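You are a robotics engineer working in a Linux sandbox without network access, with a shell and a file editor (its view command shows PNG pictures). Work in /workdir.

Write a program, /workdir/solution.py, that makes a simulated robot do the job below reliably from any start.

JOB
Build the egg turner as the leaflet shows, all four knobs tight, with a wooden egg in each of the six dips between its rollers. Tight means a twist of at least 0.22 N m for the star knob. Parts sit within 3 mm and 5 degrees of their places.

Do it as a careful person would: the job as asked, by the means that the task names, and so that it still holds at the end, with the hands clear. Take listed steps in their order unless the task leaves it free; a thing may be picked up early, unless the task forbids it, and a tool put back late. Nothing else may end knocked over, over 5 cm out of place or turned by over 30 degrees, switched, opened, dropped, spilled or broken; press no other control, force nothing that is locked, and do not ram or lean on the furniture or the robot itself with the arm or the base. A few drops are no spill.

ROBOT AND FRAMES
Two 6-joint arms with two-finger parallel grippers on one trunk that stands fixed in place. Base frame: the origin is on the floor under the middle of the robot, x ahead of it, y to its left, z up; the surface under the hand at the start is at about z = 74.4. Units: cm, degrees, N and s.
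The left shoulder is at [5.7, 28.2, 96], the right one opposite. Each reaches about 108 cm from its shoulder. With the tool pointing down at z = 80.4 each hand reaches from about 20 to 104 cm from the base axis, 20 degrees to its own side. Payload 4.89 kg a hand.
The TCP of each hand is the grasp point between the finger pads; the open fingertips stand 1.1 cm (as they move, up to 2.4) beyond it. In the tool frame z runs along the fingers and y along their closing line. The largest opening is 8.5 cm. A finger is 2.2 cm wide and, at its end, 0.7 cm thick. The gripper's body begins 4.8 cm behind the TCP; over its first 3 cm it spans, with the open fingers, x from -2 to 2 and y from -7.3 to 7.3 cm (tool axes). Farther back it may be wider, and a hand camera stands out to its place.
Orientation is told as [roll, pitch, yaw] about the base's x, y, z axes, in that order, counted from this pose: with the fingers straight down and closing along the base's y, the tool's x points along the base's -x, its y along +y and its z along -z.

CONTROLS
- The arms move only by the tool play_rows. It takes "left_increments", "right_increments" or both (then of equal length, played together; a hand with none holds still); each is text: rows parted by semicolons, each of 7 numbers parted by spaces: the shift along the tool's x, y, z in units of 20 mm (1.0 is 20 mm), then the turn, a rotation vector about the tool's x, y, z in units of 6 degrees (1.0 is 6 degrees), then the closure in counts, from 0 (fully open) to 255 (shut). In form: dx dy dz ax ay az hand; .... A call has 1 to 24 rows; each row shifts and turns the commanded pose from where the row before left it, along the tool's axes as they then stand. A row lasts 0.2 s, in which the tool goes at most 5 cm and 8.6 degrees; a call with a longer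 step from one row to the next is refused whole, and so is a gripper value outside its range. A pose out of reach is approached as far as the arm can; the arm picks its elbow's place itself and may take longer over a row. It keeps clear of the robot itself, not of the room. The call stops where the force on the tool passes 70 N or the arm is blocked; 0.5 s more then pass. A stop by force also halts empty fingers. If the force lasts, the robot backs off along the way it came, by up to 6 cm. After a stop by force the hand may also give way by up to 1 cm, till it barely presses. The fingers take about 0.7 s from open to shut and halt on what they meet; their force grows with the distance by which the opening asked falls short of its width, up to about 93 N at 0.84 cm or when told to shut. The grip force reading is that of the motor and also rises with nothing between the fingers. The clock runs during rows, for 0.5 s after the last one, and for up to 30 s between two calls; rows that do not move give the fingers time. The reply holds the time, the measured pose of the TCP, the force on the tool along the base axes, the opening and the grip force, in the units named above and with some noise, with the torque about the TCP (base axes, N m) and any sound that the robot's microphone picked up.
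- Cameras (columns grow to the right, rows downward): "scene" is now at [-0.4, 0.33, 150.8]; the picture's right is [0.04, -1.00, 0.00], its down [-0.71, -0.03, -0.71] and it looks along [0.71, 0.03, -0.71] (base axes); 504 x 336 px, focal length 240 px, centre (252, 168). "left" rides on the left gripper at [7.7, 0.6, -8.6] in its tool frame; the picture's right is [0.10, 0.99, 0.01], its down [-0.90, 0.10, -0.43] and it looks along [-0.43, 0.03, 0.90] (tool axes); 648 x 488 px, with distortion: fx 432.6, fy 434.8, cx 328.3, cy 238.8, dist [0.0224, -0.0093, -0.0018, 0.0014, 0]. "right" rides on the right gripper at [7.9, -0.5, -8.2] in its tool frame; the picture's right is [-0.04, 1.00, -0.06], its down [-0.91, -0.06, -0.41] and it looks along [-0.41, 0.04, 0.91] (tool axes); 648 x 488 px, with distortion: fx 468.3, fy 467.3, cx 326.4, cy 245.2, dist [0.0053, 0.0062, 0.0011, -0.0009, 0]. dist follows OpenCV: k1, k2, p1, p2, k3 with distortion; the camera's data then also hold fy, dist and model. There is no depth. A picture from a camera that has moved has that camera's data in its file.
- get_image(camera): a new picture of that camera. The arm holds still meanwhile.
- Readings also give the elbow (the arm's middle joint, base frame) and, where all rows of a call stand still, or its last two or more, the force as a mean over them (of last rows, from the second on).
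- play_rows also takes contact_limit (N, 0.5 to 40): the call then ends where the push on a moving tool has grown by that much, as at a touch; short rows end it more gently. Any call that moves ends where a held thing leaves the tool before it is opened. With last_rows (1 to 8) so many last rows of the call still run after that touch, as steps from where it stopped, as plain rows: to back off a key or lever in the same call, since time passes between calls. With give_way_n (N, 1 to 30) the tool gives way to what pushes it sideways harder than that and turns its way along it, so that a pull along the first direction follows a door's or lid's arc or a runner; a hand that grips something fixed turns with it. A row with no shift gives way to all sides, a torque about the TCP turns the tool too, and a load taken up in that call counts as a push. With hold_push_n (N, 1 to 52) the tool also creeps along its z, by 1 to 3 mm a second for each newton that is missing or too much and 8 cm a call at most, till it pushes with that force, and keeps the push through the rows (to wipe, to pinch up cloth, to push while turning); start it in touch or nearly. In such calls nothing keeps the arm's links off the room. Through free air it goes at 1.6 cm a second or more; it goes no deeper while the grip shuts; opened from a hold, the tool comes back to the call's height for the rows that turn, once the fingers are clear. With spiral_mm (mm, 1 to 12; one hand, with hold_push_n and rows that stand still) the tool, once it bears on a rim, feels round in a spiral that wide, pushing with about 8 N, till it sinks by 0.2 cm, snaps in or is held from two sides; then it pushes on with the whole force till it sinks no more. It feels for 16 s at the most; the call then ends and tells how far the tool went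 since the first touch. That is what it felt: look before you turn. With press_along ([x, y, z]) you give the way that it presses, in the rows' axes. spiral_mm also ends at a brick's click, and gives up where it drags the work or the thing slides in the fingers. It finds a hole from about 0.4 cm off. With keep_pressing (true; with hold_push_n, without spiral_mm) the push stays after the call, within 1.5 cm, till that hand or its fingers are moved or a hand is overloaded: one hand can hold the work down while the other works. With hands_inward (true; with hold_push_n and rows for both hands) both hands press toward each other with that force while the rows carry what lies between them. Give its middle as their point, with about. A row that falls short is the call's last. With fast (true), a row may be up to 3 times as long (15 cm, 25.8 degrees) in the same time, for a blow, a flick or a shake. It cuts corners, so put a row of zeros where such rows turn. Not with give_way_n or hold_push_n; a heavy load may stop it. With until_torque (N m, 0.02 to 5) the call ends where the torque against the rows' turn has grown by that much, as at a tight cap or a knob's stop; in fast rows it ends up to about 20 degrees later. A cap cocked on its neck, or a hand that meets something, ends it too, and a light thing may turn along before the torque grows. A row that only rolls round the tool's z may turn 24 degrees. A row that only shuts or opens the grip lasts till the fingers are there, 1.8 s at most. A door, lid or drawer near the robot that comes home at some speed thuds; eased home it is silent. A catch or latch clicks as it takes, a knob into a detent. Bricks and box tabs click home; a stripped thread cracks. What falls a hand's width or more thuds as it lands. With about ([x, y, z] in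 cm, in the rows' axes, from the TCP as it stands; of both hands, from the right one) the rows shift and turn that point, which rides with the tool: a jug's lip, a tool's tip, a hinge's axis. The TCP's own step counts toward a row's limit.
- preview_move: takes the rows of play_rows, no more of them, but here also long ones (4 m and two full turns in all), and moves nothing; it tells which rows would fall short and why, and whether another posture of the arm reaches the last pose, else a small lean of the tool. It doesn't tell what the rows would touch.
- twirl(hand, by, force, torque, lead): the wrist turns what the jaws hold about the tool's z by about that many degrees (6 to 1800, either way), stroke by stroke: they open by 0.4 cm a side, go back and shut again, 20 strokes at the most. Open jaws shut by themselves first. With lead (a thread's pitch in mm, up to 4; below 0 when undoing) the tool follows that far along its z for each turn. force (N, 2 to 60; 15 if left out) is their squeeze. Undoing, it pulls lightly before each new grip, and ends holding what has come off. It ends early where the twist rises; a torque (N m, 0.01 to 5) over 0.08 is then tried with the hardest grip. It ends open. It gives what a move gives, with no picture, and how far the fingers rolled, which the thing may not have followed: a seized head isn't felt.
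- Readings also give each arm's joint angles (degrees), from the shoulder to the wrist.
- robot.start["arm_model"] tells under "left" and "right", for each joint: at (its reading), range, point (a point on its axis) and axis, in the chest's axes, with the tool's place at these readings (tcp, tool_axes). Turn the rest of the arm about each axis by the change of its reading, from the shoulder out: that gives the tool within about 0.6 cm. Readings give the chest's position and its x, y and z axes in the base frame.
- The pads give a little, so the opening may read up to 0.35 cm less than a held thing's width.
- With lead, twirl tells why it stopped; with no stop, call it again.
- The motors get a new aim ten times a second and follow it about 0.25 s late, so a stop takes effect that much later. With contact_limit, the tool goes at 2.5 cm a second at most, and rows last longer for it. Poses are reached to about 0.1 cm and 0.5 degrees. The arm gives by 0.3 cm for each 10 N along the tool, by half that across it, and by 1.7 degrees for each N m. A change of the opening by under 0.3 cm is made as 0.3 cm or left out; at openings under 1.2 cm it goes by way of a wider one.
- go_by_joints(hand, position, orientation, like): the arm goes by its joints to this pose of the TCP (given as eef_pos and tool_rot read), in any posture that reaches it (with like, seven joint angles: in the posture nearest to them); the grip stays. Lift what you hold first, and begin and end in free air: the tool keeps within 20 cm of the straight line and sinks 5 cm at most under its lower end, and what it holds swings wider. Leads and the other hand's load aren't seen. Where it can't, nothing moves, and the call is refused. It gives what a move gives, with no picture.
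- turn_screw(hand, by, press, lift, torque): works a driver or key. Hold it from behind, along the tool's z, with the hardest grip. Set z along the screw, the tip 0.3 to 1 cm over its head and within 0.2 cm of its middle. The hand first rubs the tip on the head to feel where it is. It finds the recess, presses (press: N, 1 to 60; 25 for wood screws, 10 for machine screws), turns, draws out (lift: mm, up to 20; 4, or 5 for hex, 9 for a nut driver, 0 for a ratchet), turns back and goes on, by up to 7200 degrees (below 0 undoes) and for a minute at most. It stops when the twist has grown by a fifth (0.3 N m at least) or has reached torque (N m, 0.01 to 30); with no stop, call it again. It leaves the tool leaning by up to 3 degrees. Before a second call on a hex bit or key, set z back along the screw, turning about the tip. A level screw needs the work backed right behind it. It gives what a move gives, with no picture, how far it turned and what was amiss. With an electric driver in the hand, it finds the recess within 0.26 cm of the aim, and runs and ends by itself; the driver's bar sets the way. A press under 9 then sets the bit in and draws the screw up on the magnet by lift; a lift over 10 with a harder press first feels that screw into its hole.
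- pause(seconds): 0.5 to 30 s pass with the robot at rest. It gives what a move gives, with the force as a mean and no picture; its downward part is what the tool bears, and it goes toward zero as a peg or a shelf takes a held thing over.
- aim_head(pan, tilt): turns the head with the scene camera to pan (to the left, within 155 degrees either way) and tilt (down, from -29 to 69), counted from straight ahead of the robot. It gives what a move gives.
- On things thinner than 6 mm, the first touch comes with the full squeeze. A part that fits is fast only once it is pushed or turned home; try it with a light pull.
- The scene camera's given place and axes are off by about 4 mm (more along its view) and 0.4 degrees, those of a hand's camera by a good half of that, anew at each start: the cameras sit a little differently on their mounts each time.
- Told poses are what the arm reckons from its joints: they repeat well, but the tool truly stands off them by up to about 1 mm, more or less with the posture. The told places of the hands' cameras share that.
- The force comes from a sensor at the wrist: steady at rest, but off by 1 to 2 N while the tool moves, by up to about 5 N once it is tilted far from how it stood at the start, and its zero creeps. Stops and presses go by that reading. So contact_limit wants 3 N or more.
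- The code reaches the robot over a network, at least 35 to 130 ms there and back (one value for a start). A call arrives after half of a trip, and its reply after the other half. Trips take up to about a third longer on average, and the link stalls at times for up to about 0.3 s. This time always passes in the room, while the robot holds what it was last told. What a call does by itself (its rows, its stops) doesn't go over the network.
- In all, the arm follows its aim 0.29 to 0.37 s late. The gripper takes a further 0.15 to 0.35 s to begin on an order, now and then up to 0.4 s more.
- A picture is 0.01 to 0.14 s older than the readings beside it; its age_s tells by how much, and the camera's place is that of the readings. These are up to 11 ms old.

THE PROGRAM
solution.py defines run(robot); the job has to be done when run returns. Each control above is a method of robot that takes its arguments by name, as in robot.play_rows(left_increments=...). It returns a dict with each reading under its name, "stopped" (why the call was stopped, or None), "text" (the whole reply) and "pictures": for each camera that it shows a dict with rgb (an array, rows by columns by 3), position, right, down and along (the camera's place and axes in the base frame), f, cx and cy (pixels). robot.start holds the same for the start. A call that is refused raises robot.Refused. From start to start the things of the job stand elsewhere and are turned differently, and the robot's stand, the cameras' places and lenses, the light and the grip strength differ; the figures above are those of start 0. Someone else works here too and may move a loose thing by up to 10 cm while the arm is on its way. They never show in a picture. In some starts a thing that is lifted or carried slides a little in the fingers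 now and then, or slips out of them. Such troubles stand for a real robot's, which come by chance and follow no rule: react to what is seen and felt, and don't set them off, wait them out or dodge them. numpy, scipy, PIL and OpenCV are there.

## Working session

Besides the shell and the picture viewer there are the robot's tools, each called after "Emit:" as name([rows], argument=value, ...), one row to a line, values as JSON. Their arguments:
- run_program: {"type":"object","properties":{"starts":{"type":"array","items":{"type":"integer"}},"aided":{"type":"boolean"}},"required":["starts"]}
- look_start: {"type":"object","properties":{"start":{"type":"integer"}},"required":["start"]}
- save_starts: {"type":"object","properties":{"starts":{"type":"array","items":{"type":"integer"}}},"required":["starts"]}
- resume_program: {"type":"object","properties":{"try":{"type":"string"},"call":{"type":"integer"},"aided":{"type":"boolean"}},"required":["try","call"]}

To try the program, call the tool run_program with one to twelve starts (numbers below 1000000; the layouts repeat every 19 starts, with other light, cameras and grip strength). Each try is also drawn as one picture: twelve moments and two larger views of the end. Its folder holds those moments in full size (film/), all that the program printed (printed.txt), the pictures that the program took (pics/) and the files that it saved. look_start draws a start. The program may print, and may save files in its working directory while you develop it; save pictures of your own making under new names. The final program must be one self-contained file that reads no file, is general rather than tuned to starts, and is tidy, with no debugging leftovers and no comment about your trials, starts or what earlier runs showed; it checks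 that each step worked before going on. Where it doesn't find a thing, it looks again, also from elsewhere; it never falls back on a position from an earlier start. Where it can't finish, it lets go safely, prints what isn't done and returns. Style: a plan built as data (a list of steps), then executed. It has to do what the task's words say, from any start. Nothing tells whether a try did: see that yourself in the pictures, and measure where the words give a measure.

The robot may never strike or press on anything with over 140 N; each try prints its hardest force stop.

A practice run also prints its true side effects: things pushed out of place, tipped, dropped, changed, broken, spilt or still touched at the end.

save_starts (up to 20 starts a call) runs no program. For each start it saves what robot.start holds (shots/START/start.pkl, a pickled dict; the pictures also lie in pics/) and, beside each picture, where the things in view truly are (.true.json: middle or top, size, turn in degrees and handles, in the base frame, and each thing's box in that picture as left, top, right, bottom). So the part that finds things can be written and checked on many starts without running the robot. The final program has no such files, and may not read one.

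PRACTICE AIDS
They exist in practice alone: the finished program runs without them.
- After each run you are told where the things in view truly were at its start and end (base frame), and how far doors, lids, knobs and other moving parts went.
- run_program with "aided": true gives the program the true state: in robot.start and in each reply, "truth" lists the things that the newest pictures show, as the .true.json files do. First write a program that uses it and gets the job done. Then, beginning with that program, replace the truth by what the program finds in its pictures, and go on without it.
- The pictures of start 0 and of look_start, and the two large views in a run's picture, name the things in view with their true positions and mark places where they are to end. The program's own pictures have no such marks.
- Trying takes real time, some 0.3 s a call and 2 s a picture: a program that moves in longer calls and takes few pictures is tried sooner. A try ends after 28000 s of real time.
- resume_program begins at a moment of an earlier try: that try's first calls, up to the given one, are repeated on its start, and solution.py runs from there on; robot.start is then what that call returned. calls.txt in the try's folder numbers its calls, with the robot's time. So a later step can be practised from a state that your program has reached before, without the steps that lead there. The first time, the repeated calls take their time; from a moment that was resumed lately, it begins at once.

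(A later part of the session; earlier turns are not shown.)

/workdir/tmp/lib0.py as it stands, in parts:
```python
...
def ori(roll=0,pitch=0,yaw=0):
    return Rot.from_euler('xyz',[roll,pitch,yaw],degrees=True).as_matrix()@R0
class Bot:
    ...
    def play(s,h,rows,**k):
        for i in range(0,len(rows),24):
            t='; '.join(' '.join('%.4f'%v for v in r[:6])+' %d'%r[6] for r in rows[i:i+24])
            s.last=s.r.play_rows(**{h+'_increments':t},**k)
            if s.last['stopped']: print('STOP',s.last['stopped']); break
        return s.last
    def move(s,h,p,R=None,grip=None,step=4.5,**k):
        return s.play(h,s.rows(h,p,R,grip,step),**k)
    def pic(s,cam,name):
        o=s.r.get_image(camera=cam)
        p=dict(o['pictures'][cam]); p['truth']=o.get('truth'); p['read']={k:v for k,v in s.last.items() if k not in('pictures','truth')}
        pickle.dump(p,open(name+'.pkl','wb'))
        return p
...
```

View /workdir/tmp/a.png

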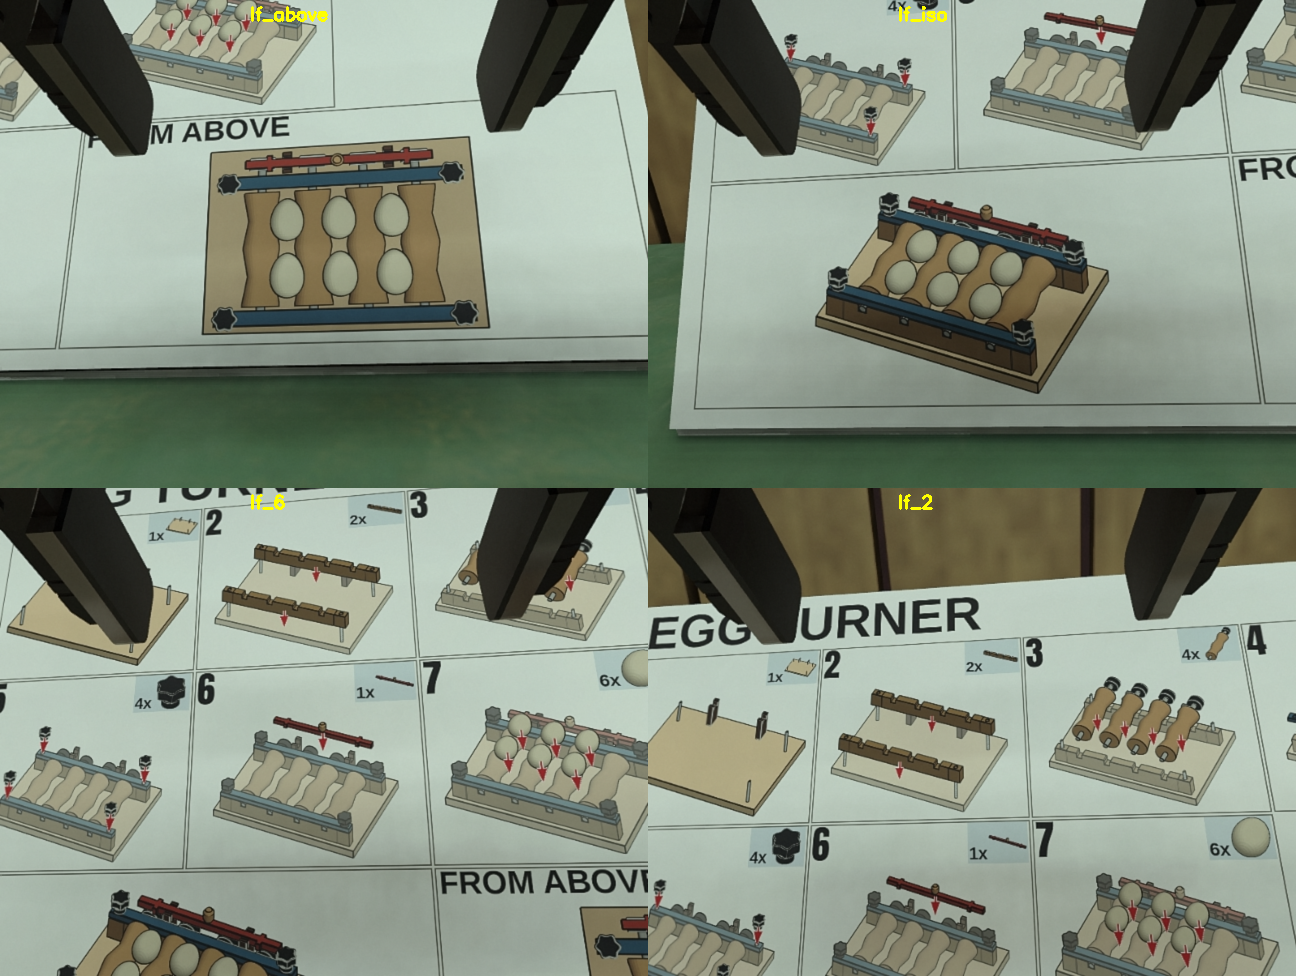

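View /workdir/tmp/b.png

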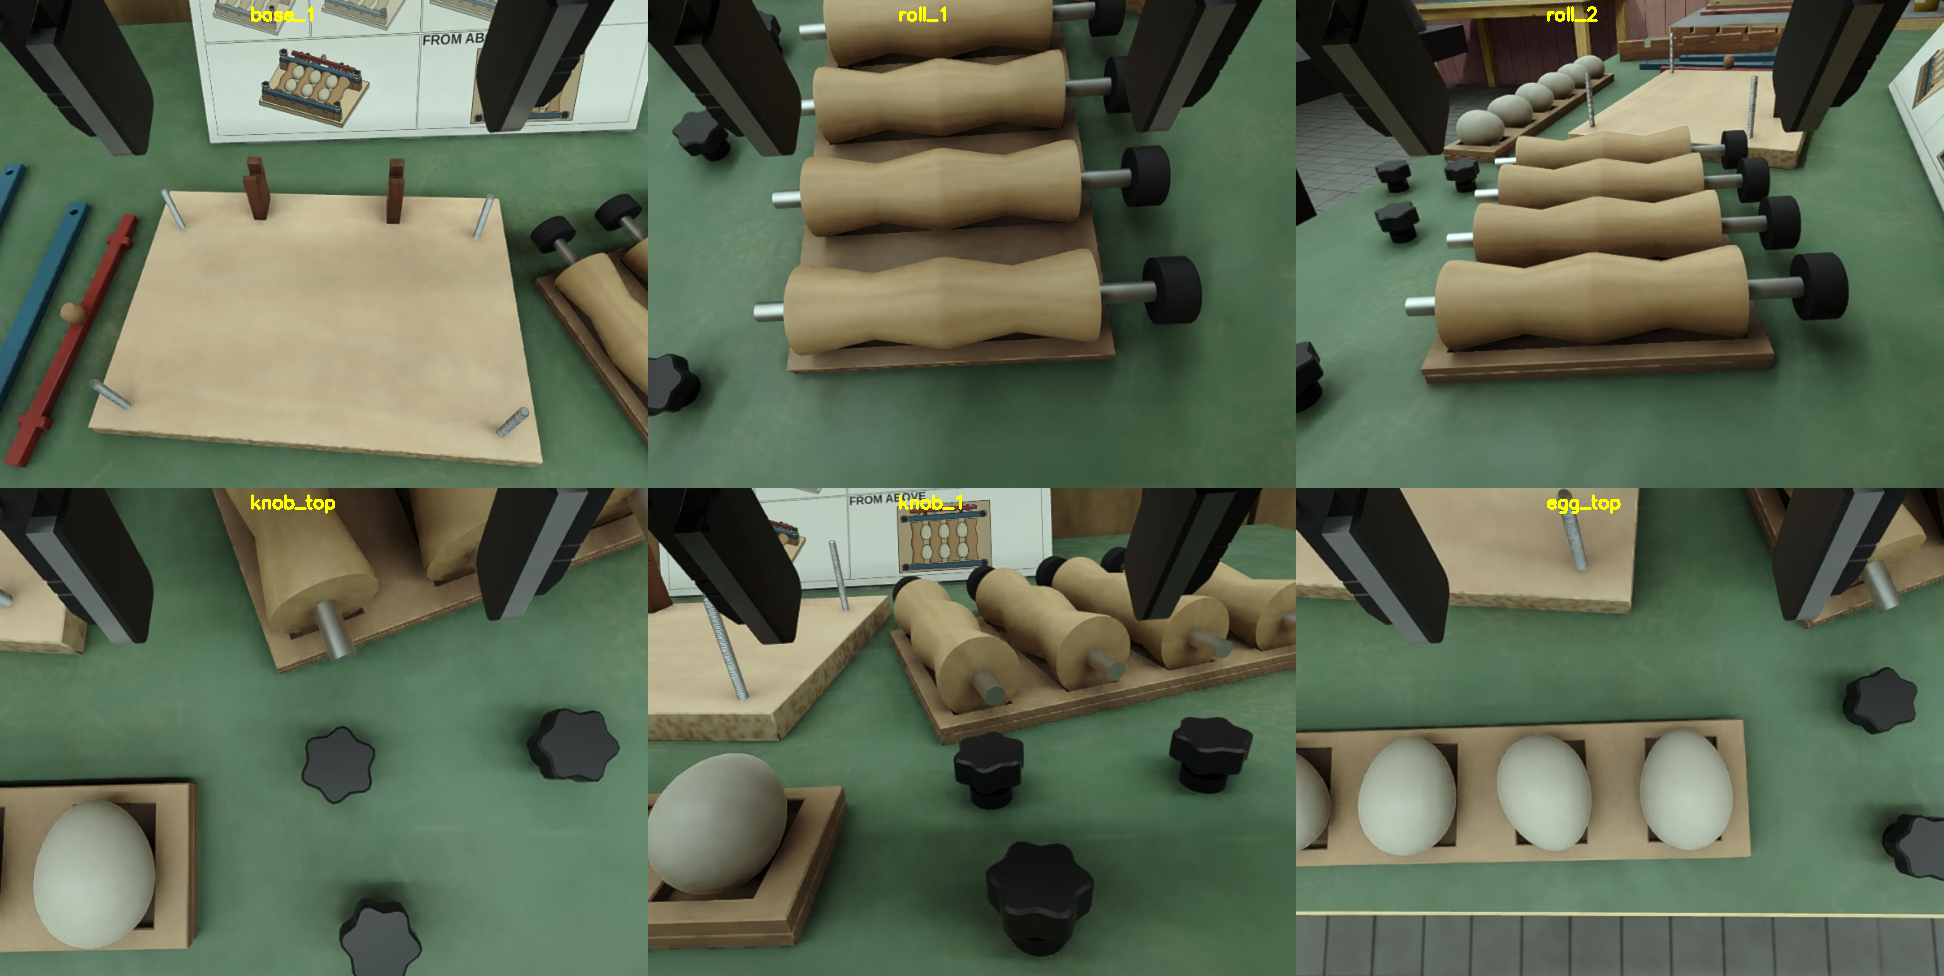

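View /workdir/tmp/c.png

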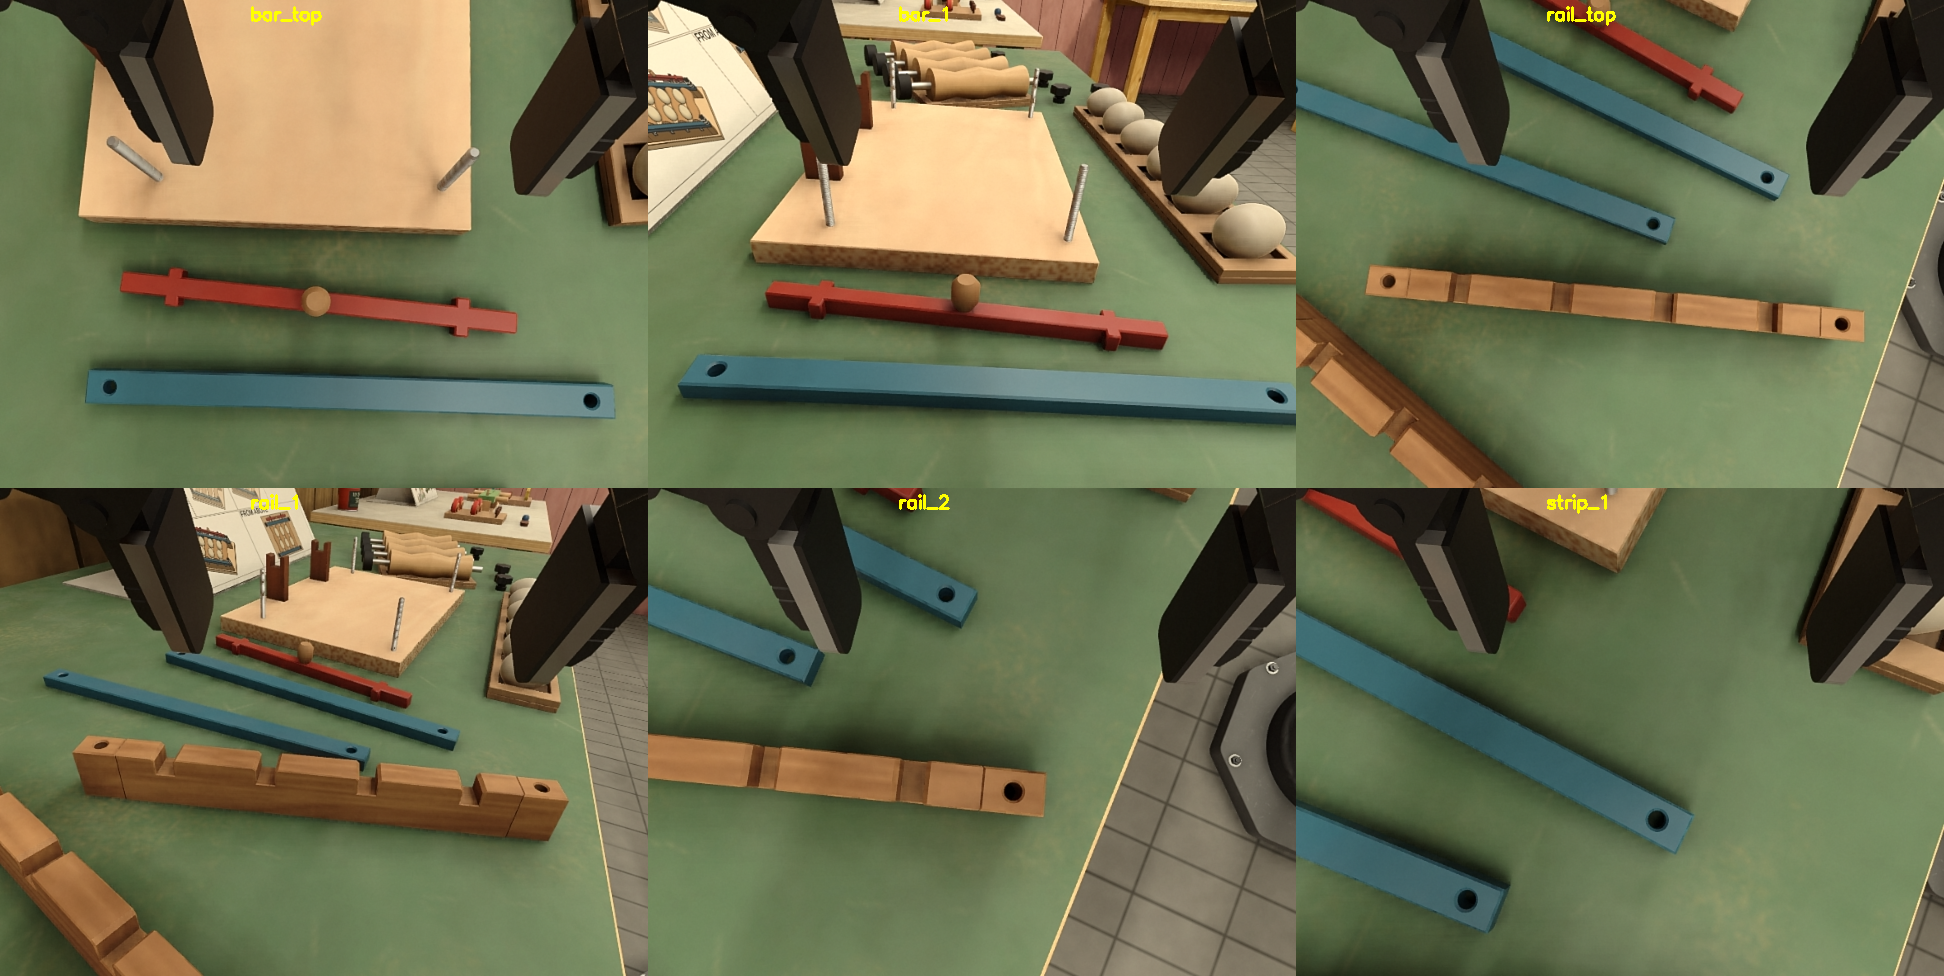

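```bash
cd /workdir; cat > tmp/q.py <<'E'
import json,numpy as np,pickle
for s in range(19):
    t=json.load(open(f'shots/{s}/pics/000_scene.true.json'))['things']
    b=[x for x in t if 'base' in x['name']][0]; sc=b['size'][0]/32
    E=np.array([x['centre'] for x in t if 'egg' in x['name'] and x['foot_top_z'][0]>b['foot_top_z'][0]+0.2])
    off=[(x['centre'][:2],x['yaw'],x['tilt']) for x in t if 'egg' in x['name'] and x['foot_top_z'][0]<=b['foot_top_z'][0]+0.2]
    k=np.polyfit(E[:,1],E[:,0],1)
    a=np.radians(b['yaw']); ex=np.array([np.cos(a),np.sin(a)]); ey=np.array([-ex[1],ex[0]])
    S=[np.array(b['centre'][:2])+sc*(ex*i*13.6+ey*j) for i in(-1,1) for j in(-9.8,6.8)]
    r=[min(np.hypot(*(p-[6,42])),np.hypot(*(p-[6,-42]))) for p in S]
    print(s,'sc %.3f'%sc,b['centre'][:2],b['yaw'],'tray x %.1f ang %.1f'%(np.polyval(k,b['centre'][1]),-np.degrees(k[0])),'gap %.1f'%(b['centre'][0]-11.4*sc-3.5*sc-np.polyval(k,b['centre'][1])),np.round(sorted(r)[2:],1),off,[x['size'] for x in t if 'egg' in x['name']][0],len(t))
E
python3 tmp/q.py
cat tmp/lib0.py > solution.py; cat >> solution.py <<'E'
def show(o,h): print(o['clock'],o['stopped'],o[h+'_eef_pos'],o[h+'_tool_rot'],o[h+'_ft_force'],o[h+'_ft_torque'],o[h+'_grip_width'],o[h+'_grasp_force'])
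def run(robot):
    b=Bot(robot); h='right'
    for g in (30,60,90,120,150,180,200,220,240,255):
        show(b.play(h,[[0,0,0,0,0,0,g]]),h)
    b.grip[h]=255
    b.pic(h,'closed')
    show(b.move(h,[63.8,-21,90],ori(0,0,0),255),h)
    show(b.move(h,[70.5,0,90],ori(0,0,90),255),h)
    show(b.move(h,[70.5,0,79],ori(0,0,90),255),h)
    show(b.move(h,[70.5,0,75],ori(0,0,90),255,step=0.3,contact_limit=4),h)
    show(b.move(h,[70.5,0,77.2],ori(0,0,90),255),h)
    for x in (68.5,67,65):
        show(b.move(h,[x,0,77.2],ori(0,0,90),255,step=0.3,contact_limit=12),h)
    show(b.move(h,[67,0,77.2],ori(0,0,90),255),h)
    show(b.move(h,[67,0,90],ori(0,0,90),255),h)
    show(b.move(h,[74.3,-11,90],ori(0,0,0),150),h)
    b.pic(h,'stud')
    show(b.move(h,[74.3,-11,81.5],ori(0,0,0),150,contact_limit=5),h)
    show(b.move(h,[74.3,-11,81.5],ori(0,0,0),255),h)
    show(b.play(h,[[0,0,0,0,0,0,255]]*3),h)
    for x in (73,71,68):
        show(b.move(h,[x,-11,81.5],ori(0,0,0),255,contact_limit=20),h)
    show(b.play(h,[[0,0,0,0,0,0,100]]*3),h)
    show(b.move(h,[68,-11,100],ori(0,0,0),100),h)
E
```

```text
0 sc 0.972 [85.4, 1.0] -97.0 tray x 64.2 ang -1.3 gap 6.7 [89.2 92.1] [] [3.8, 5.1, 3.8] 16
1 sc 0.947 [87.7, 3.0] -97.0 tray x 66.5 ang -3.3 gap 7.1 [92.1 93.6] [] [3.7, 5.0, 3.7] 16
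2 sc 1.047 [86.2, 7.9] 97.0 tray x 67.6 ang -0.4 gap 3.0 [90.6 99.3] [([68.5, -18.2], -77.0, 4)] [4.0, 5.5, 4.0] 16
3 sc 1.081 [85.2, 6.9] 97.0 tray x 66.1 ang 1.5 gap 2.9 [90.  98.2] [] [4.2, 5.7, 4.2] 16
4 sc 1.041 [86.7, 13.0] -88.0 tray x 67.2 ang 2.9 gap 4.0 [88.5 97.4] [] [4.0, 5.5, 4.0] 16
5 sc 1.003 [88.2, 1.5] -87.0 tray x 69.1 ang 1.1 gap 4.2 [92.2 94.7] [([68.5, 23.8], -75.0, 4)] [3.9, 5.3, 3.9] 16
6 sc 1.053 [86.2, 2.7] -93.0 tray x 67.2 ang -5.9 gap 3.3 [91.7 91.7] [] [4.1, 5.6, 4.1] 16
7 sc 0.950 [84.5, 3.0] 87.0 tray x 66.6 ang 6.3 gap 3.8 [92.4 92.7] [] [3.7, 5.0, 3.7] 16
8 sc 1.034 [84.7, 9.3] -92.0 tray x 66.0 ang -2.9 gap 3.2 [88.3 92.9] [([63.4, -24.6], 12.0, 4)] [4.0, 5.5, 4.0] 16
9 sc 1.003 [88.1, 13.0] -88.0 tray x 68.3 ang 8.4 gap 4.9 [89.7 98.6] [] [3.9, 5.3, 3.9] 16
10 sc 0.928 [90.3, 5.1] -88.0 tray x 70.3 ang 5.0 gap 6.2 [93.3 97.4] [([65.6, -25.0], -5.0, 4)] [3.6, 4.9, 3.6] 16
11 sc 0.972 [85.9, 2.1] -85.0 tray x 68.4 ang 4.4 gap 3.0 [89.3 93.1] [] [3.8, 5.2, 3.8] 16
12 sc 0.956 [92.4, 1.3] -88.0 tray x 71.5 ang -4.1 gap 6.7 [96.4 98.2] [] [3.7, 5.1, 3.7] 16
13 sc 0.947 [89.3, 5.1] -93.0 tray x 68.4 ang 4.3 gap 6.7 [93.6 95.3] [([70.9, 26.3], 18.0, 4)] [3.7, 5.0, 3.7] 16
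14 sc 0.928 [81.2, 3.6] 98.0 tray x 63.9 ang 6.0 gap 3.4 [86.1 92.6] [] [3.6, 4.9, 3.6] 16
15 sc 0.966 [94.1, 5.0] -85.0 tray x 74.9 ang 12.5 gap 4.8 [ 96.4 101.8] [([71.9, -27.0], -30.0, 4)] [3.7, 5.1, 3.7] 16
16 sc 0.994 [84.5, 5.2] -93.0 tray x 66.7 ang 3.5 gap 3.0 [89.2 90.9] [] [3.8, 5.3, 3.8] 16
17 sc 1.041 [84.9, 4.7] -94.0 tray x 65.1 ang 3.1 gap 4.3 [90.1 90.8] [([63.0, -17.8], -148.0, 4)] [4.0, 5.5, 4.0] 16
18 sc 0.925 [88.9, 4.9] -85.0 tray x 70.7 ang -4.0 gap 4.5 [91.3 96.8] [] [3.6, 4.9, 3.6] 16
```

Emit:
run_program(starts=[0], aided=true)

```text
start 0: the program ran to its end; ended at 50 s after 31 calls; force stops 0; side effects: none; picture: runs/006_start0/film.png
truly, at the start (base frame, cm): turner base board middle [85.4, 1.0, 78.0], turned -97.0 degrees; notched rail middle [83.2, 50.5, 76.1], turned -17.0 degrees; blue keeper strip middle [89.8, 33.1, 74.9], turned 1.0 degrees; notched rail middle [77.3, 38.6, 76.1], turned 16.0 degrees; blue keeper strip middle [83.9, 26.0, 74.9], turned -6.0 degrees; red push bar middle [85.2, 21.0, 76.0], turned -10.0 degrees; beech roller middle [80.7, -21.3, 77.1], turned -73.0 degrees; beech roller middle [82.6, -27.3, 77.1], turned -73.0 degrees; beech roller middle [84.4, -33.2, 77.1], turned -73.0 degrees; beech roller middle [86.2, -39.2, 77.1], turned -73.0 degrees; white wooden egg middle [64.5, 15.0, 76.9], turned 110.0 degrees; white wooden egg middle [64.4, 9.1, 76.9], turned 89.0 degrees; white wooden egg middle [64.3, 3.1, 76.9], turned -66.0 degrees; white wooden egg middle [64.1, -3.0, 76.9], turned -96.0 degrees; white wooden egg middle [64.0, -9.0, 76.9], turned 109.0 degrees; white wooden egg middle [63.8, -15.0, 76.9], turned -88.0 degrees
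truly, at the end (base frame, cm): turner base board middle [80.4, -0.3, 78.0], turned -103.0 degrees; notched rail middle [83.2, 50.5, 76.1], turned -17.0 degrees; blue keeper strip middle [89.8, 33.1, 74.9], turned 1.0 degrees; notched rail middle [77.3, 38.6, 76.1], turned 16.0 degrees; blue keeper strip middle [83.9, 26.0, 74.9], turned -6.0 degrees; red push bar middle [85.2, 21.0, 76.0], turned -10.0 degrees; beech roller middle [80.3, -22.1, 77.1], turned -73.0 degrees; beech roller middle [82.3, -27.9, 77.1], turned -72.0 degrees; beech roller middle [84.2, -33.8, 77.1], turned -72.0 degrees; beech roller middle [86.1, -39.7, 77.1], turned -72.0 degrees; white wooden egg middle [60.4, 14.9, 76.8], turned 112.0 degrees; white wooden egg middle [60.5, 8.9, 76.8], turned 91.0 degrees; white wooden egg middle [60.7, 2.9, 76.8], turned -63.0 degrees; white wooden egg middle [60.8, -3.1, 76.8], turned -93.0 degrees; white wooden egg middle [61.0, -9.2, 76.9], turned 112.0 degrees; white wooden egg middle [61.1, -15.2, 76.9], turned -85.0 degrees
60.44, -25.54, 108.03] [0.0, 0.0, 0.0] [0.3, -0.1, 0.0] [0.01, 0.03, 0.0] 1.85 0.3
10.2 None [60.44, -25.54, 108.03] [0.0, 0.0, 0.0] [0.1, 0.2, 0.1] [-0.02, 0.02, 0.0] 1.12 0.2
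11.5 None [60.44, -25.54, 108.03] [0.0, 0.0, 0.0] [-0.1, 0.2, -0.1] [-0.02, -0.01, 0.0] 0.44 0.1
12.9 None [60.44, -25.54, 108.03] [0.0, 0.0, 0.0] [-0.1, 0.1, 0.0] [-0.01, -0.02, 0.0] 0.0 74.8
14.7 None [63.76, -20.96, 89.96] [0.0, 0.1, 0.0] [0.2, 0.6, 0.4] [-0.08, 0.02, 0.01] 0.0 74.1
17.8 None [70.49, -0.02, 89.95] [0.1, 0.1, 90.2] [0.2, 0.1, -0.3] [-0.01, 0.01, -0.01] 0.0 74.2
19.2 None [70.59, 0.01, 79.02] [0.0, 0.1, 90.1] [0.2, 0.3, 0.2] [-0.03, 0.03, 0.0] 0.0 73.7
STOP stopped in row 10 (right hand): the force on the tool changed by as much as was asked; the commanded pose now lies on the row's line, as far along as the tool got
21.8 stopped in row 10 (right hand): the force on the tool changed by as much as was asked; the commanded pose now lies on the row's line, as far along as the tool got [70.45, -0.01, 76.78] [-0.4, 0.1, 89.6] [0.4, 0.5, 1.2] [-0.05, 0.05, 0.0] 0.0 74.1
22.8 None [70.55, 0.0, 77.18] [0.1, -0.4, 90.1] [0.2, 0.3, -0.3] [-0.04, 0.02, -0.01] 0.0 74.2
24.9 None [68.49, 0.03, 77.17] [0.1, 0.1, 90.1] [0.2, 0.2, 0.2] [-0.03, 0.03, -0.01] 0.0 73.9
26.6 None [67.03, -0.04, 77.29] [0.1, 0.1, 90.1] [1.2, 0.4, 0.3] [-0.05, 0.03, 0.0] 0.0 74.3
28.8 None [64.98, 0.03, 77.18] [0.1, 0.1, 90.1] [1.2, 0.4, 0.7] [-0.04, 0.05, 0.0] 0.0 74.0
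29.7 None [67.02, 0.01, 77.17] [-0.3, 0.1, 89.6] [0.2, 0.4, -0.1] [-0.05, 0.02, -0.01] 0.0 74.1
31.1 None [66.99, -0.11, 90.03] [0.1, -0.3, 90.2] [0.4, 0.6, -0.2] [-0.08, 0.05, -0.02] 0.0 74.4
34.2 None [74.32, -10.91, 89.99] [0.2, 0.1, -0.3] [0.1, 0.6, -0.4] [-0.08, 0.02, 0.0] 3.48 0.0
38.5 None [74.29, -11.02, 81.56] [-0.3, 0.0, 0.3] [0.0, 0.1, 0.4] [-0.02, -0.01, 0.0] 3.48 0.2
40.1 None [74.31, -10.96, 81.42] [0.2, 0.0, -0.2] [0.7, 2.7, 0.5] [-0.04, 0.07, 0.0] 0.56 91.7
41.4 None [74.31, -10.96, 81.42] [0.1, 0.0, -0.2] [0.8, 2.7, 0.3] [-0.03, 0.03, -0.02] 0.56 91.5
42.7 None [73.09, -11.11, 81.43] [0.1, -0.3, 0.1] [3.2, 1.8, 0.1] [-0.07, -0.02, -0.1] 0.56 91.3
44.3 None [70.96, -10.94, 81.46] [0.0, 0.1, 0.0] [2.0, 1.6, -2.2] [0.01, 0.0, -0.1] 0.56 91.2
46.2 None [68.05, -11.02, 81.49] [0.1, 0.2, 0.1] [3.1, 2.3, -2.6] [-0.1, 0.18, -0.04] 0.56 91.1
48.2 None [67.99, -11.05, 81.65] [-0.3, 0.0, 0.0] [0.1, 0.4, 0.0] [-0.04, 0.0, -0.01] 5.2 0.1
50.0 None [67.95, -11.03, 100.06] [0.2, -0.1, 0.0] [0.4, 0.4, -0.3] [-0.05, 0.05, -0.02] 5.24 0.2
```

Emit:
save_starts(starts=[19,21,34,38,40,53,1001,1002,1003,1004,1005,1006])

```text
shots/19: start.pkl, pics/000_scene.true.json, pics/000_right.true.json, pics/000_left.true.json
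shots/21: start.pkl, pics/000_scene.true.json, pics/000_right.true.json, pics/000_left.true.json
shots/34: start.pkl, pics/000_scene.true.json, pics/000_right.true.json, pics/000_left.true.json
shots/38: start.pkl, pics/000_scene.true.json, pics/000_right.true.json, pics/000_left.true.json
shots/40: start.pkl, pics/000_scene.true.json, pics/000_right.true.json, pics/000_left.true.json
shots/53: start.pkl, pics/000_scene.true.json, pics/000_right.true.json, pics/000_left.true.json
shots/1001: start.pkl, pics/000_scene.true.json, pics/000_right.true.json, pics/000_left.true.json
shots/1002: start.pkl, pics/000_scene.true.json, pics/000_right.true.json, pics/000_left.true.json
shots/1003: start.pkl, pics/000_scene.true.json, pics/000_right.true.json, pics/000_left.true.json
shots/1004: start.pkl, pics/000_scene.true.json, pics/000_right.true.json, pics/000_left.true.json
shots/1005: start.pkl, pics/000_scene.true.json, pics/000_right.true.json, pics/000_left.true.json
shots/1006: start.pkl, pics/000_scene.true.json, pics/000_right.true.json, pics/000_left.true.json
```

```bash
cd /workdir; head -12 runs/006_start0/printed.txt; sed -i 's/for s in range(19):/import sys\nfor s in map(int,sys.argv[1:]):/' tmp/q.py; python3 tmp/q.py 0 19 38 2 21 40 15 34 53 1001 1002 1003 1004 1005 1006
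cat > tmp/ortho.py <<'E'
import pickle,cv2,numpy as np,json,sys
ims=[]
for s in map(int,sys.argv[1:]):
    d=pickle.load(open(f'shots/{s}/start.pkl','rb'))['pictures']['scene']
    z=json.load(open(f'shots/{s}/pics/000_scene.true.json'))['things'][0]['foot_top_z'][0]
    k=3.
    X,Y=np.meshgrid(130-np.arange(int(82*k))/k,90-np.arange(int(160*k))/k,indexing='ij')
    P=np.stack([X,Y,X*0+z],-1)-d['position']
    w=P@d['along']; u=d['cx']+d['f']*(P@d['right'])/w; v=d['cy']+d['f']*(P@d['down'])/w
    im=cv2.remap(d['rgb'],u.astype('f'),v.astype('f'),cv2.INTER_CUBIC)[:,:,::-1].copy()
    for y in (42,-42): cv2.circle(im,(int((90-y)*k),int(124*k)),int(91*k),(0,0,255),1)
    for x in range(50,130,10): cv2.line(im,(0,int((130-x)*k)),(12,int((130-x)*k)),(0,255,255),1); cv2.putText(im,str(x),(14,int((130-x)*k)+4),0,0.35,(0,255,255))
    cv2.putText(im,str(s),(420,25),0,0.7,(0,255,255),2); ims.append(im)
while len(ims)%4: ims.append(ims[0]*0)
cv2.imwrite('tmp/a.png',np.vstack([np.hstack(ims[i:i+4]) for i in range(0,len(ims),4)]))
E
python3 tmp/ortho.py $(seq 0 18) 34
```

```text
1.1 None [60.44, -25.54, 108.03] [0.0, 0.0, 0.0] [-0.1, -0.2, -0.1] [0.02, -0.01, 0.01] 7.51 0.1
2.3 None [60.44, -25.54, 108.03] [0.0, 0.0, 0.0] [0.0, 0.1, -0.2] [-0.01, 0.0, 0.0] 6.53 0.1
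3.6 None [60.44, -25.54, 108.03] [0.0, 0.0, 0.0] [0.0, 0.1, 0.0] [-0.02, 0.01, 0.0] 5.53 0.0
5.0 None [60.44, -25.54, 108.03] [0.0, 0.0, 0.0] [-0.1, 0.1, 0.1] [-0.01, -0.02, -0.01] 4.52 0.2
6.1 None [60.44, -25.54, 108.03] [0.0, 0.0, 0.0] [0.1, 0.1, 0.0] [-0.01, 0.0, -0.01] 3.52 0.0
7.5 None [60.44, -25.54, 108.03] [0.0, 0.0, 0.0] [0.0, 0.1, -0.1] [-0.01, 0.0, 0.0] 2.52 0.5
8.8 None [60.44, -25.54, 108.03] [0.0, 0.0, 0.0] [0.3, -0.1, 0.0] [0.01, 0.03, 0.0] 1.85 0.3
10.2 None [60.44, -25.54, 108.03] [0.0, 0.0, 0.0] [0.1, 0.2, 0.1] [-0.02, 0.02, 0.0] 1.12 0.2
11.5 None [60.44, -25.54, 108.03] [0.0, 0.0, 0.0] [-0.1, 0.2, -0.1] [-0.02, -0.01, 0.0] 0.44 0.1
12.9 None [60.44, -25.54, 108.03] [0.0, 0.0, 0.0] [-0.1, 0.1, 0.0] [-0.01, -0.02, 0.0] 0.0 74.8
14.7 None [63.76, -20.96, 89.96] [0.0, 0.1, 0.0] [0.2, 0.6, 0.4] [-0.08, 0.02, 0.01] 0.0 74.1
17.8 None [70.49, -0.02, 89.95] [0.1, 0.1, 90.2] [0.2, 0.1, -0.3] [-0.01, 0.01, -0.01] 0.0 74.2
0 sc 0.972 [85.4, 1.0] -97.0 tray x 64.2 ang -1.3 gap 6.7 [89.2 92.1] [] [3.8, 5.1, 3.8] 16
19 sc 0.972 [85.4, 1.0] -97.0 tray x 64.2 ang -1.3 gap 6.7 [89.2 92.1] [] [3.8, 5.1, 3.8] 16
38 sc 0.972 [85.4, 1.0] -97.0 tray x 64.2 ang -1.3 gap 6.7 [89.2 92.1] [] [3.8, 5.1, 3.8] 16
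2 sc 1.047 [86.2, 7.9] 97.0 tray x 67.6 ang -0.4 gap 3.0 [90.6 99.3] [([68.5, -18.2], -77.0, 4)] [4.0, 5.5, 4.0] 16
21 sc 1.047 [86.2, 7.9] 97.0 tray x 67.6 ang -0.4 gap 3.0 [90.6 99.3] [([68.5, -18.2], -77.0, 4)] [4.0, 5.5, 4.0] 16
40 sc 1.047 [86.2, 7.9] 97.0 tray x 67.6 ang -0.4 gap 3.0 [90.6 99.3] [([68.5, -18.2], -77.0, 4)] [4.0, 5.5, 4.0] 16
15 sc 0.966 [94.1, 5.0] -85.0 tray x 74.9 ang 12.5 gap 4.8 [ 96.4 101.8] [([71.9, -27.0], -30.0, 4)] [3.7, 5.1, 3.7] 16
34 sc 0.966 [94.1, 5.0] -85.0 tray x 74.9 ang 12.5 gap 4.8 [ 96.4 101.8] [([71.9, -27.0], -30.0, 4)] [3.7, 5.1, 3.7] 16
53 sc 0.966 [94.1, 5.0] -85.0 tray x 74.9 ang 12.5 gap 4.8 [ 96.4 101.8] [([71.9, -27.0], -30.0, 4)] [3.7, 5.1, 3.7] 16
1001 sc 0.947 [89.3, 5.1] -93.0 tray x 68.4 ang 4.3 gap 6.7 [93.6 95.3] [([70.9, 26.3], 18.0, 4)] [3.7, 5.0, 3.7] 16
1002 sc 0.928 [81.2, 3.6] 98.0 tray x 63.9 ang 6.0 gap 3.4 [86.1 92.6] [] [3.6, 4.9, 3.6] 16
1003 sc 0.966 [94.1, 5.1] -85.0 tray x 74.9 ang 12.6 gap 4.9 [ 96.3 101.8] [([71.9, -27.0], -30.0, 4)] [3.7, 5.1, 3.7] 16
1004 sc 0.994 [84.5, 5.2] -93.0 tray x 66.7 ang 3.5 gap 3.0 [89.2 90.9] [] [3.8, 5.3, 3.8] 16
1005 sc 1.041 [84.9, 4.7] -94.0 tray x 65.1 ang 3.1 gap 4.3 [90.1 90.8] [([63.0, -17.8], -148.0, 4)] [4.0, 5.5, 4.0] 16
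1006 sc 0.925 [88.9, 4.9] -85.0 tray x 70.7 ang -4.0 gap 4.5 [91.3 96.8] [] [3.6, 4.9, 3.6] 16
```

View /workdir/tmp/a.png

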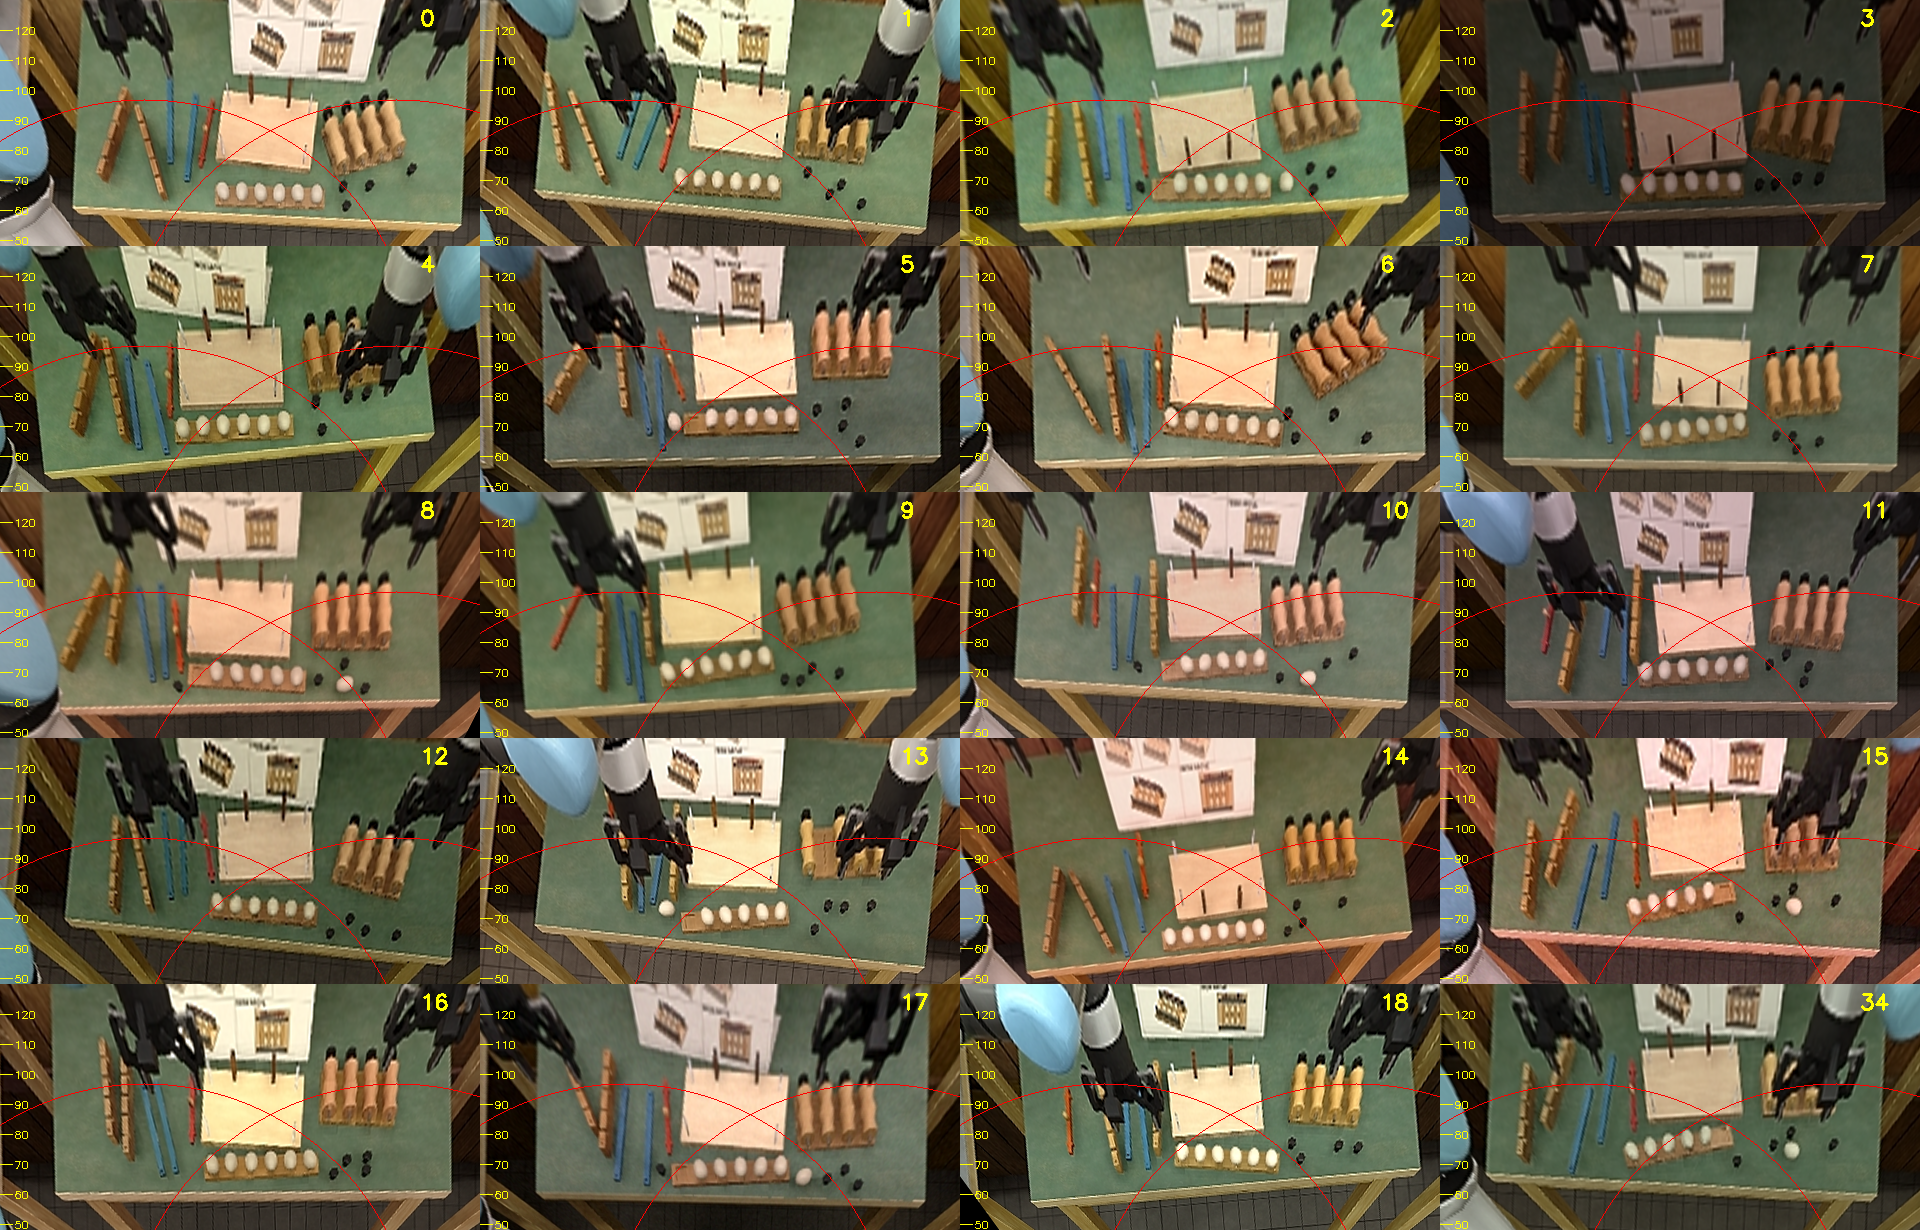

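```bash
cd /workdir; cat > tmp/reach.py <<'E'
import json,numpy as np,pickle,sys
sys.path.insert(0,'tmp')
from lib0 import ori
for s in (0,1,5,15):
  for h in ('left','right'):
    m=pickle.load(open(f'shots/{s}/start.pkl','rb'))['arm_model'][h]
    P=np.array(m['point']);A=np.array(m['axis']);t=np.array(m['tcp'])
    lat=A[1]; pl=lambda v:np.linalg.norm(v-lat*(v@lat))
    print(s,h,P[0],'upper',pl(P[3]-P[1]),'fore',pl(P[4]-P[3]),'lat',(P[5]-P[0])@lat,(P[6]-P[0])@lat,'d5',(P[6]-P[5])@A[5],'d6',(t-P[5])@A[6])
def ext(h,p,R):
    sg=1 if h=='left' else -1
    W=np.array(p)-24.2*R[:,2]-[6,42*sg,96]
    r=np.hypot(*W[:2]); a=np.arctan2(W[1],W[0])+sg*np.arcsin(13.4/r)
    rad=np.array([np.cos(a),np.sin(a),0]); lat=np.array([-rad[1],rad[0],0])
    a5=np.cross(R[:,2],lat); a5/=np.linalg.norm(a5)
    Q=W-10*a5
    return np.hypot(Q@rad,Q[2])
print(ext('right',[85.14,-9.78,105.02],ori(0.1,.4,.2)),ext('right',[84.41,-1.68,102.08],ori(-1.7,-2.1,71.6)))
for s in range(19):
    t=json.load(open(f'shots/{s}/pics/000_scene.true.json'))['things']
    b=t[0]; sc=b['size'][0]/32; z=b['foot_top_z'][0]
    E=np.array([x['centre'][:2] for x in t if 'egg' in x['name'] and x['foot_top_z'][0]>z+0.2])
    a=np.radians(b['yaw']); ex=np.array([np.cos(a),np.sin(a)]); ey=np.array([-ex[1],ex[0]])
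    far=ey*np.sign(ey[0]); lf=np.array([-far[1],far[0]]); off=6.8 if ey[0]>0 else 9.8
    c=np.array(b['centre'][:2]); gap=((c-E)@far).min()-15*sc
    out=[]
    for push in (-0.5,2,4):
        c2=c-far*(gap+push); yaw=np.degrees(np.arctan2(-lf[1],-lf[0]))
        r=[]
        for go in (0,6):
            p=list(c2+far*off*sc+lf*go*sc)+[z+11]
            r.append(next((th for th in range(0,70,2) if ext('left',p,ori(0,-th,yaw))<80.8),99))
        for i in (-1,1):
            p=list(c2+far*off*sc+lf*i*13.6*sc)+[z+10.5]
            r.append(min(next((th for th in range(0,70,2) if ext(h,p,ori(0,-th,np.degrees(np.arctan2(p[1]-y0,p[0]-6))))<80.8),99) for h,y0 in(('left',42),('right',-42))))
        out.append(r)
    print(s,'gap %.1f'%gap,out)
E
python3 tmp/reach.py
```

```text
0 left [ 6. 42.  0.] upper 42.50069374096251 fore 39.209019253624355 lat -13.405396 -13.403082000000001 d5 10.002815000000005 d6 -24.200044000000002
0 right [  6. -42.   0.] upper 42.49831292769219 fore 39.20563204109345 lat 13.394249999999998 13.39647 d5 -9.996279999999995 d6 24.209002
1 left [ 6. 42.  0.] upper 42.50315126469138 fore 39.20356384556633 lat -13.397519999999998 -13.39256 d5 9.995035000000003 d6 -24.204839
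1 right [  6. -42.   0.] upper 42.501121022932125 fore 39.20002761872455 lat 13.39767 13.39915 d5 -9.993359999999996 d6 24.207332
5 left [ 6. 42.  0.] upper 42.50041433568779 fore 39.196558449839365 lat -13.402152000000001 -13.397139 d5 9.999755 d6 -24.200986999999998
5 right [  6. -42.   0.] upper 42.50160163581615 fore 39.205087665417274 lat 13.395639000000001 13.407621 d5 -9.998027999999993 d6 24.204137000000003
15 left [ 6. 42.  0.] upper 42.50007582461969 fore 39.20144508587168 lat -13.397875 -13.402716000000002 d5 9.997959000000002 d6 -24.203984
15 right [  6. -42.   0.] upper 42.49711207263495 fore 39.1985024078507 lat 13.396747000000003 13.397720000000001 d5 -10.009812 d6 24.206089000000002
81.62710643898001 81.63825459080952
0 gap 4.9 [[6, 0, 0, 0], [0, 0, 0, 0], [0, 0, 0, 0]]
1 gap 6.1 [[6, 0, 0, 0], [0, 0, 0, 0], [0, 0, 0, 0]]
2 gap 1.5 [[26, 12, 18, 0], [12, 0, 12, 0], [4, 0, 8, 0]]
3 gap 1.0 [[26, 12, 18, 0], [14, 0, 12, 0], [4, 0, 6, 0]]
4 gap 3.3 [[0, 0, 10, 0], [0, 0, 4, 0], [0, 0, 0, 0]]
5 gap 3.7 [[22, 10, 4, 0], [10, 0, 0, 0], [2, 0, 0, 0]]
6 gap 2.3 [[24, 12, 0, 0], [8, 0, 0, 0], [0, 0, 0, 0]]
7 gap 1.7 [[32, 20, 2, 2], [14, 2, 0, 0], [2, 0, 0, 0]]
8 gap 3.0 [[0, 0, 0, 0], [0, 0, 0, 0], [0, 0, 0, 0]]
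9 gap 2.8 [[4, 0, 14, 0], [0, 0, 8, 0], [0, 0, 4, 0]]
10 gap 5.4 [[16, 4, 6, 0], [2, 0, 0, 0], [0, 0, 0, 0]]
11 gap 2.6 [[12, 0, 2, 0], [2, 0, 0, 0], [0, 0, 0, 0]]
12 gap 4.9 [[40, 26, 8, 4], [24, 12, 2, 0], [14, 0, 0, 0]]
13 gap 4.7 [[18, 6, 2, 0], [2, 0, 0, 0], [0, 0, 0, 0]]
14 gap 2.6 [[0, 0, 0, 0], [0, 0, 0, 0], [0, 0, 0, 0]]
15 gap 4.1 [[48, 32, 18, 6], [30, 16, 12, 0], [18, 6, 8, 0]]
16 gap 0.8 [[14, 0, 0, 0], [0, 0, 0, 0], [0, 0, 0, 0]]
17 gap 2.3 [[12, 0, 0, 0], [0, 0, 0, 0], [0, 0, 0, 0]]
18 gap 2.6 [[20, 8, 10, 0], [8, 0, 4, 0], [0, 0, 0, 0]]
```

```bash
cd /workdir; python3 - <<'E'
import pickle,cv2,numpy as np
ims=[]
for s in list(range(1,19)):
    for h in ('left','right'):
        im=pickle.load(open(f'shots/{s}/start.pkl','rb'))['pictures'][h]['rgb'][::-1,::-1,::-1]
        p=pickle.load(open(f'shots/{s}/start.pkl','rb'))
        q=p['pictures'][h]
        if s<9: print(s,h,im.shape,q['f'],(q['position']-p[h+'_eef_pos']).round(1),q['along'].round(2),q['right'].round(2),q['dist'])
        im=cv2.resize(im,(324,244),interpolation=cv2.INTER_AREA); cv2.putText(im,str(s),(150,20),0,0.6,(0,255,255),2); ims.append(im)
cv2.imwrite('tmp/a.png',np.vstack([np.hstack(ims[i:i+6]) for i in range(0,36,6)]))
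E
```

```text
1 left (488, 648, 3) 464.6 [-8.2 -0.5  8.1] [ 0.45 -0.01 -0.89] [-0.03  1.   -0.02] [-0.0143 -0.0076  0.0005 -0.0013  0.    ]
1 right (488, 648, 3) 392.6 [-7.8  0.6  8.4] [ 0.45 -0.05 -0.89] [0.11 0.99 0.  ] [-0.0355  0.0244  0.0005 -0.0001  0.    ]
2 left (488, 648, 3) 475.3 [-8.1  0.4  8.3] [ 0.49 -0.07 -0.87] [-0.01  1.   -0.08] [-0.0321  0.0048  0.0011  0.0012  0.    ]
2 right (488, 648, 3) 418.0 [-7.6  0.6  8.4] [ 0.37  0.02 -0.93] [0.07 1.   0.05] [ 0.0216 -0.     -0.0018  0.0001  0.    ]
3 left (488, 648, 3) 465.7 [-8.1 -0.5  8. ] [ 0.4  -0.   -0.92] [-0.03  1.   -0.01] [ 0.001  -0.012   0.0002  0.0001  0.    ]
3 right (488, 648, 3) 403.7 [-8.  -0.2  8.4] [ 0.38  0.   -0.93] [-0.01  1.    0.  ] [-0.0416  0.0033 -0.0017 -0.0006  0.    ]
4 left (488, 648, 3) 429.0 [-8.  -0.3  8.5] [ 0.48 -0.01 -0.88] [0.09 1.   0.04] [ 0.0133 -0.0024 -0.0006  0.0012  0.    ]
4 right (488, 648, 3) 412.7 [-7.8  0.6  8.7] [ 0.39 -0.06 -0.92] [ 0.07  1.   -0.04] [-0.0496  0.005   0.0005 -0.0007  0.    ]
5 left (488, 648, 3) 452.1 [-8.1 -0.2  8.4] [ 0.39  0.03 -0.92] [0.03 1.   0.04] [-0.0216  0.0046  0.0008 -0.0032  0.    ]
5 right (488, 648, 3) 451.7 [-8.4  0.5  8.6] [ 0.38  0.06 -0.92] [0.05 1.   0.08] [-0.0158 -0.0087 -0.0003 -0.0007  0.    ]
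6 left (488, 648, 3) 411.3 [-8.3  0.5  8.6] [ 0.41  0.03 -0.91] [-0.1   0.99 -0.02] [-0.0315 -0.0056  0.0005 -0.0012  0.    ]
6 right (488, 648, 3) 464.6 [-7.9  0.6  8.4] [ 0.51  0.06 -0.86] [0.02 1.   0.08] [-0.0065  0.0007  0.      0.0006  0.    ]
7 left (488, 648, 3) 483.9 [-7.7 -0.3  8.6] [ 0.41 -0.06 -0.91] [ 0.06  1.   -0.04] [-0.0495  0.0023  0.0003 -0.0006  0.    ]
7 right (488, 648, 3) 478.7 [-7.8 -0.   8.5] [ 0.42 -0.04 -0.91] [-0.05  1.   -0.06] [-0.0086  0.0121 -0.0004 -0.0004  0.    ]
8 left (488, 648, 3) 468.0 [-8.4  0.4  8.4] [ 0.36  0.01 -0.93] [-0.04  1.   -0.  ] [-0.0254  0.0162 -0.0011  0.0009  0.    ]
8 right (488, 648, 3) 418.3 [-7.5  0.6  8.6] [ 0.45  0.06 -0.89] [0.06 0.99 0.1 ] [ 0.0026 -0.0115 -0.0019  0.0006  0.    ]
```

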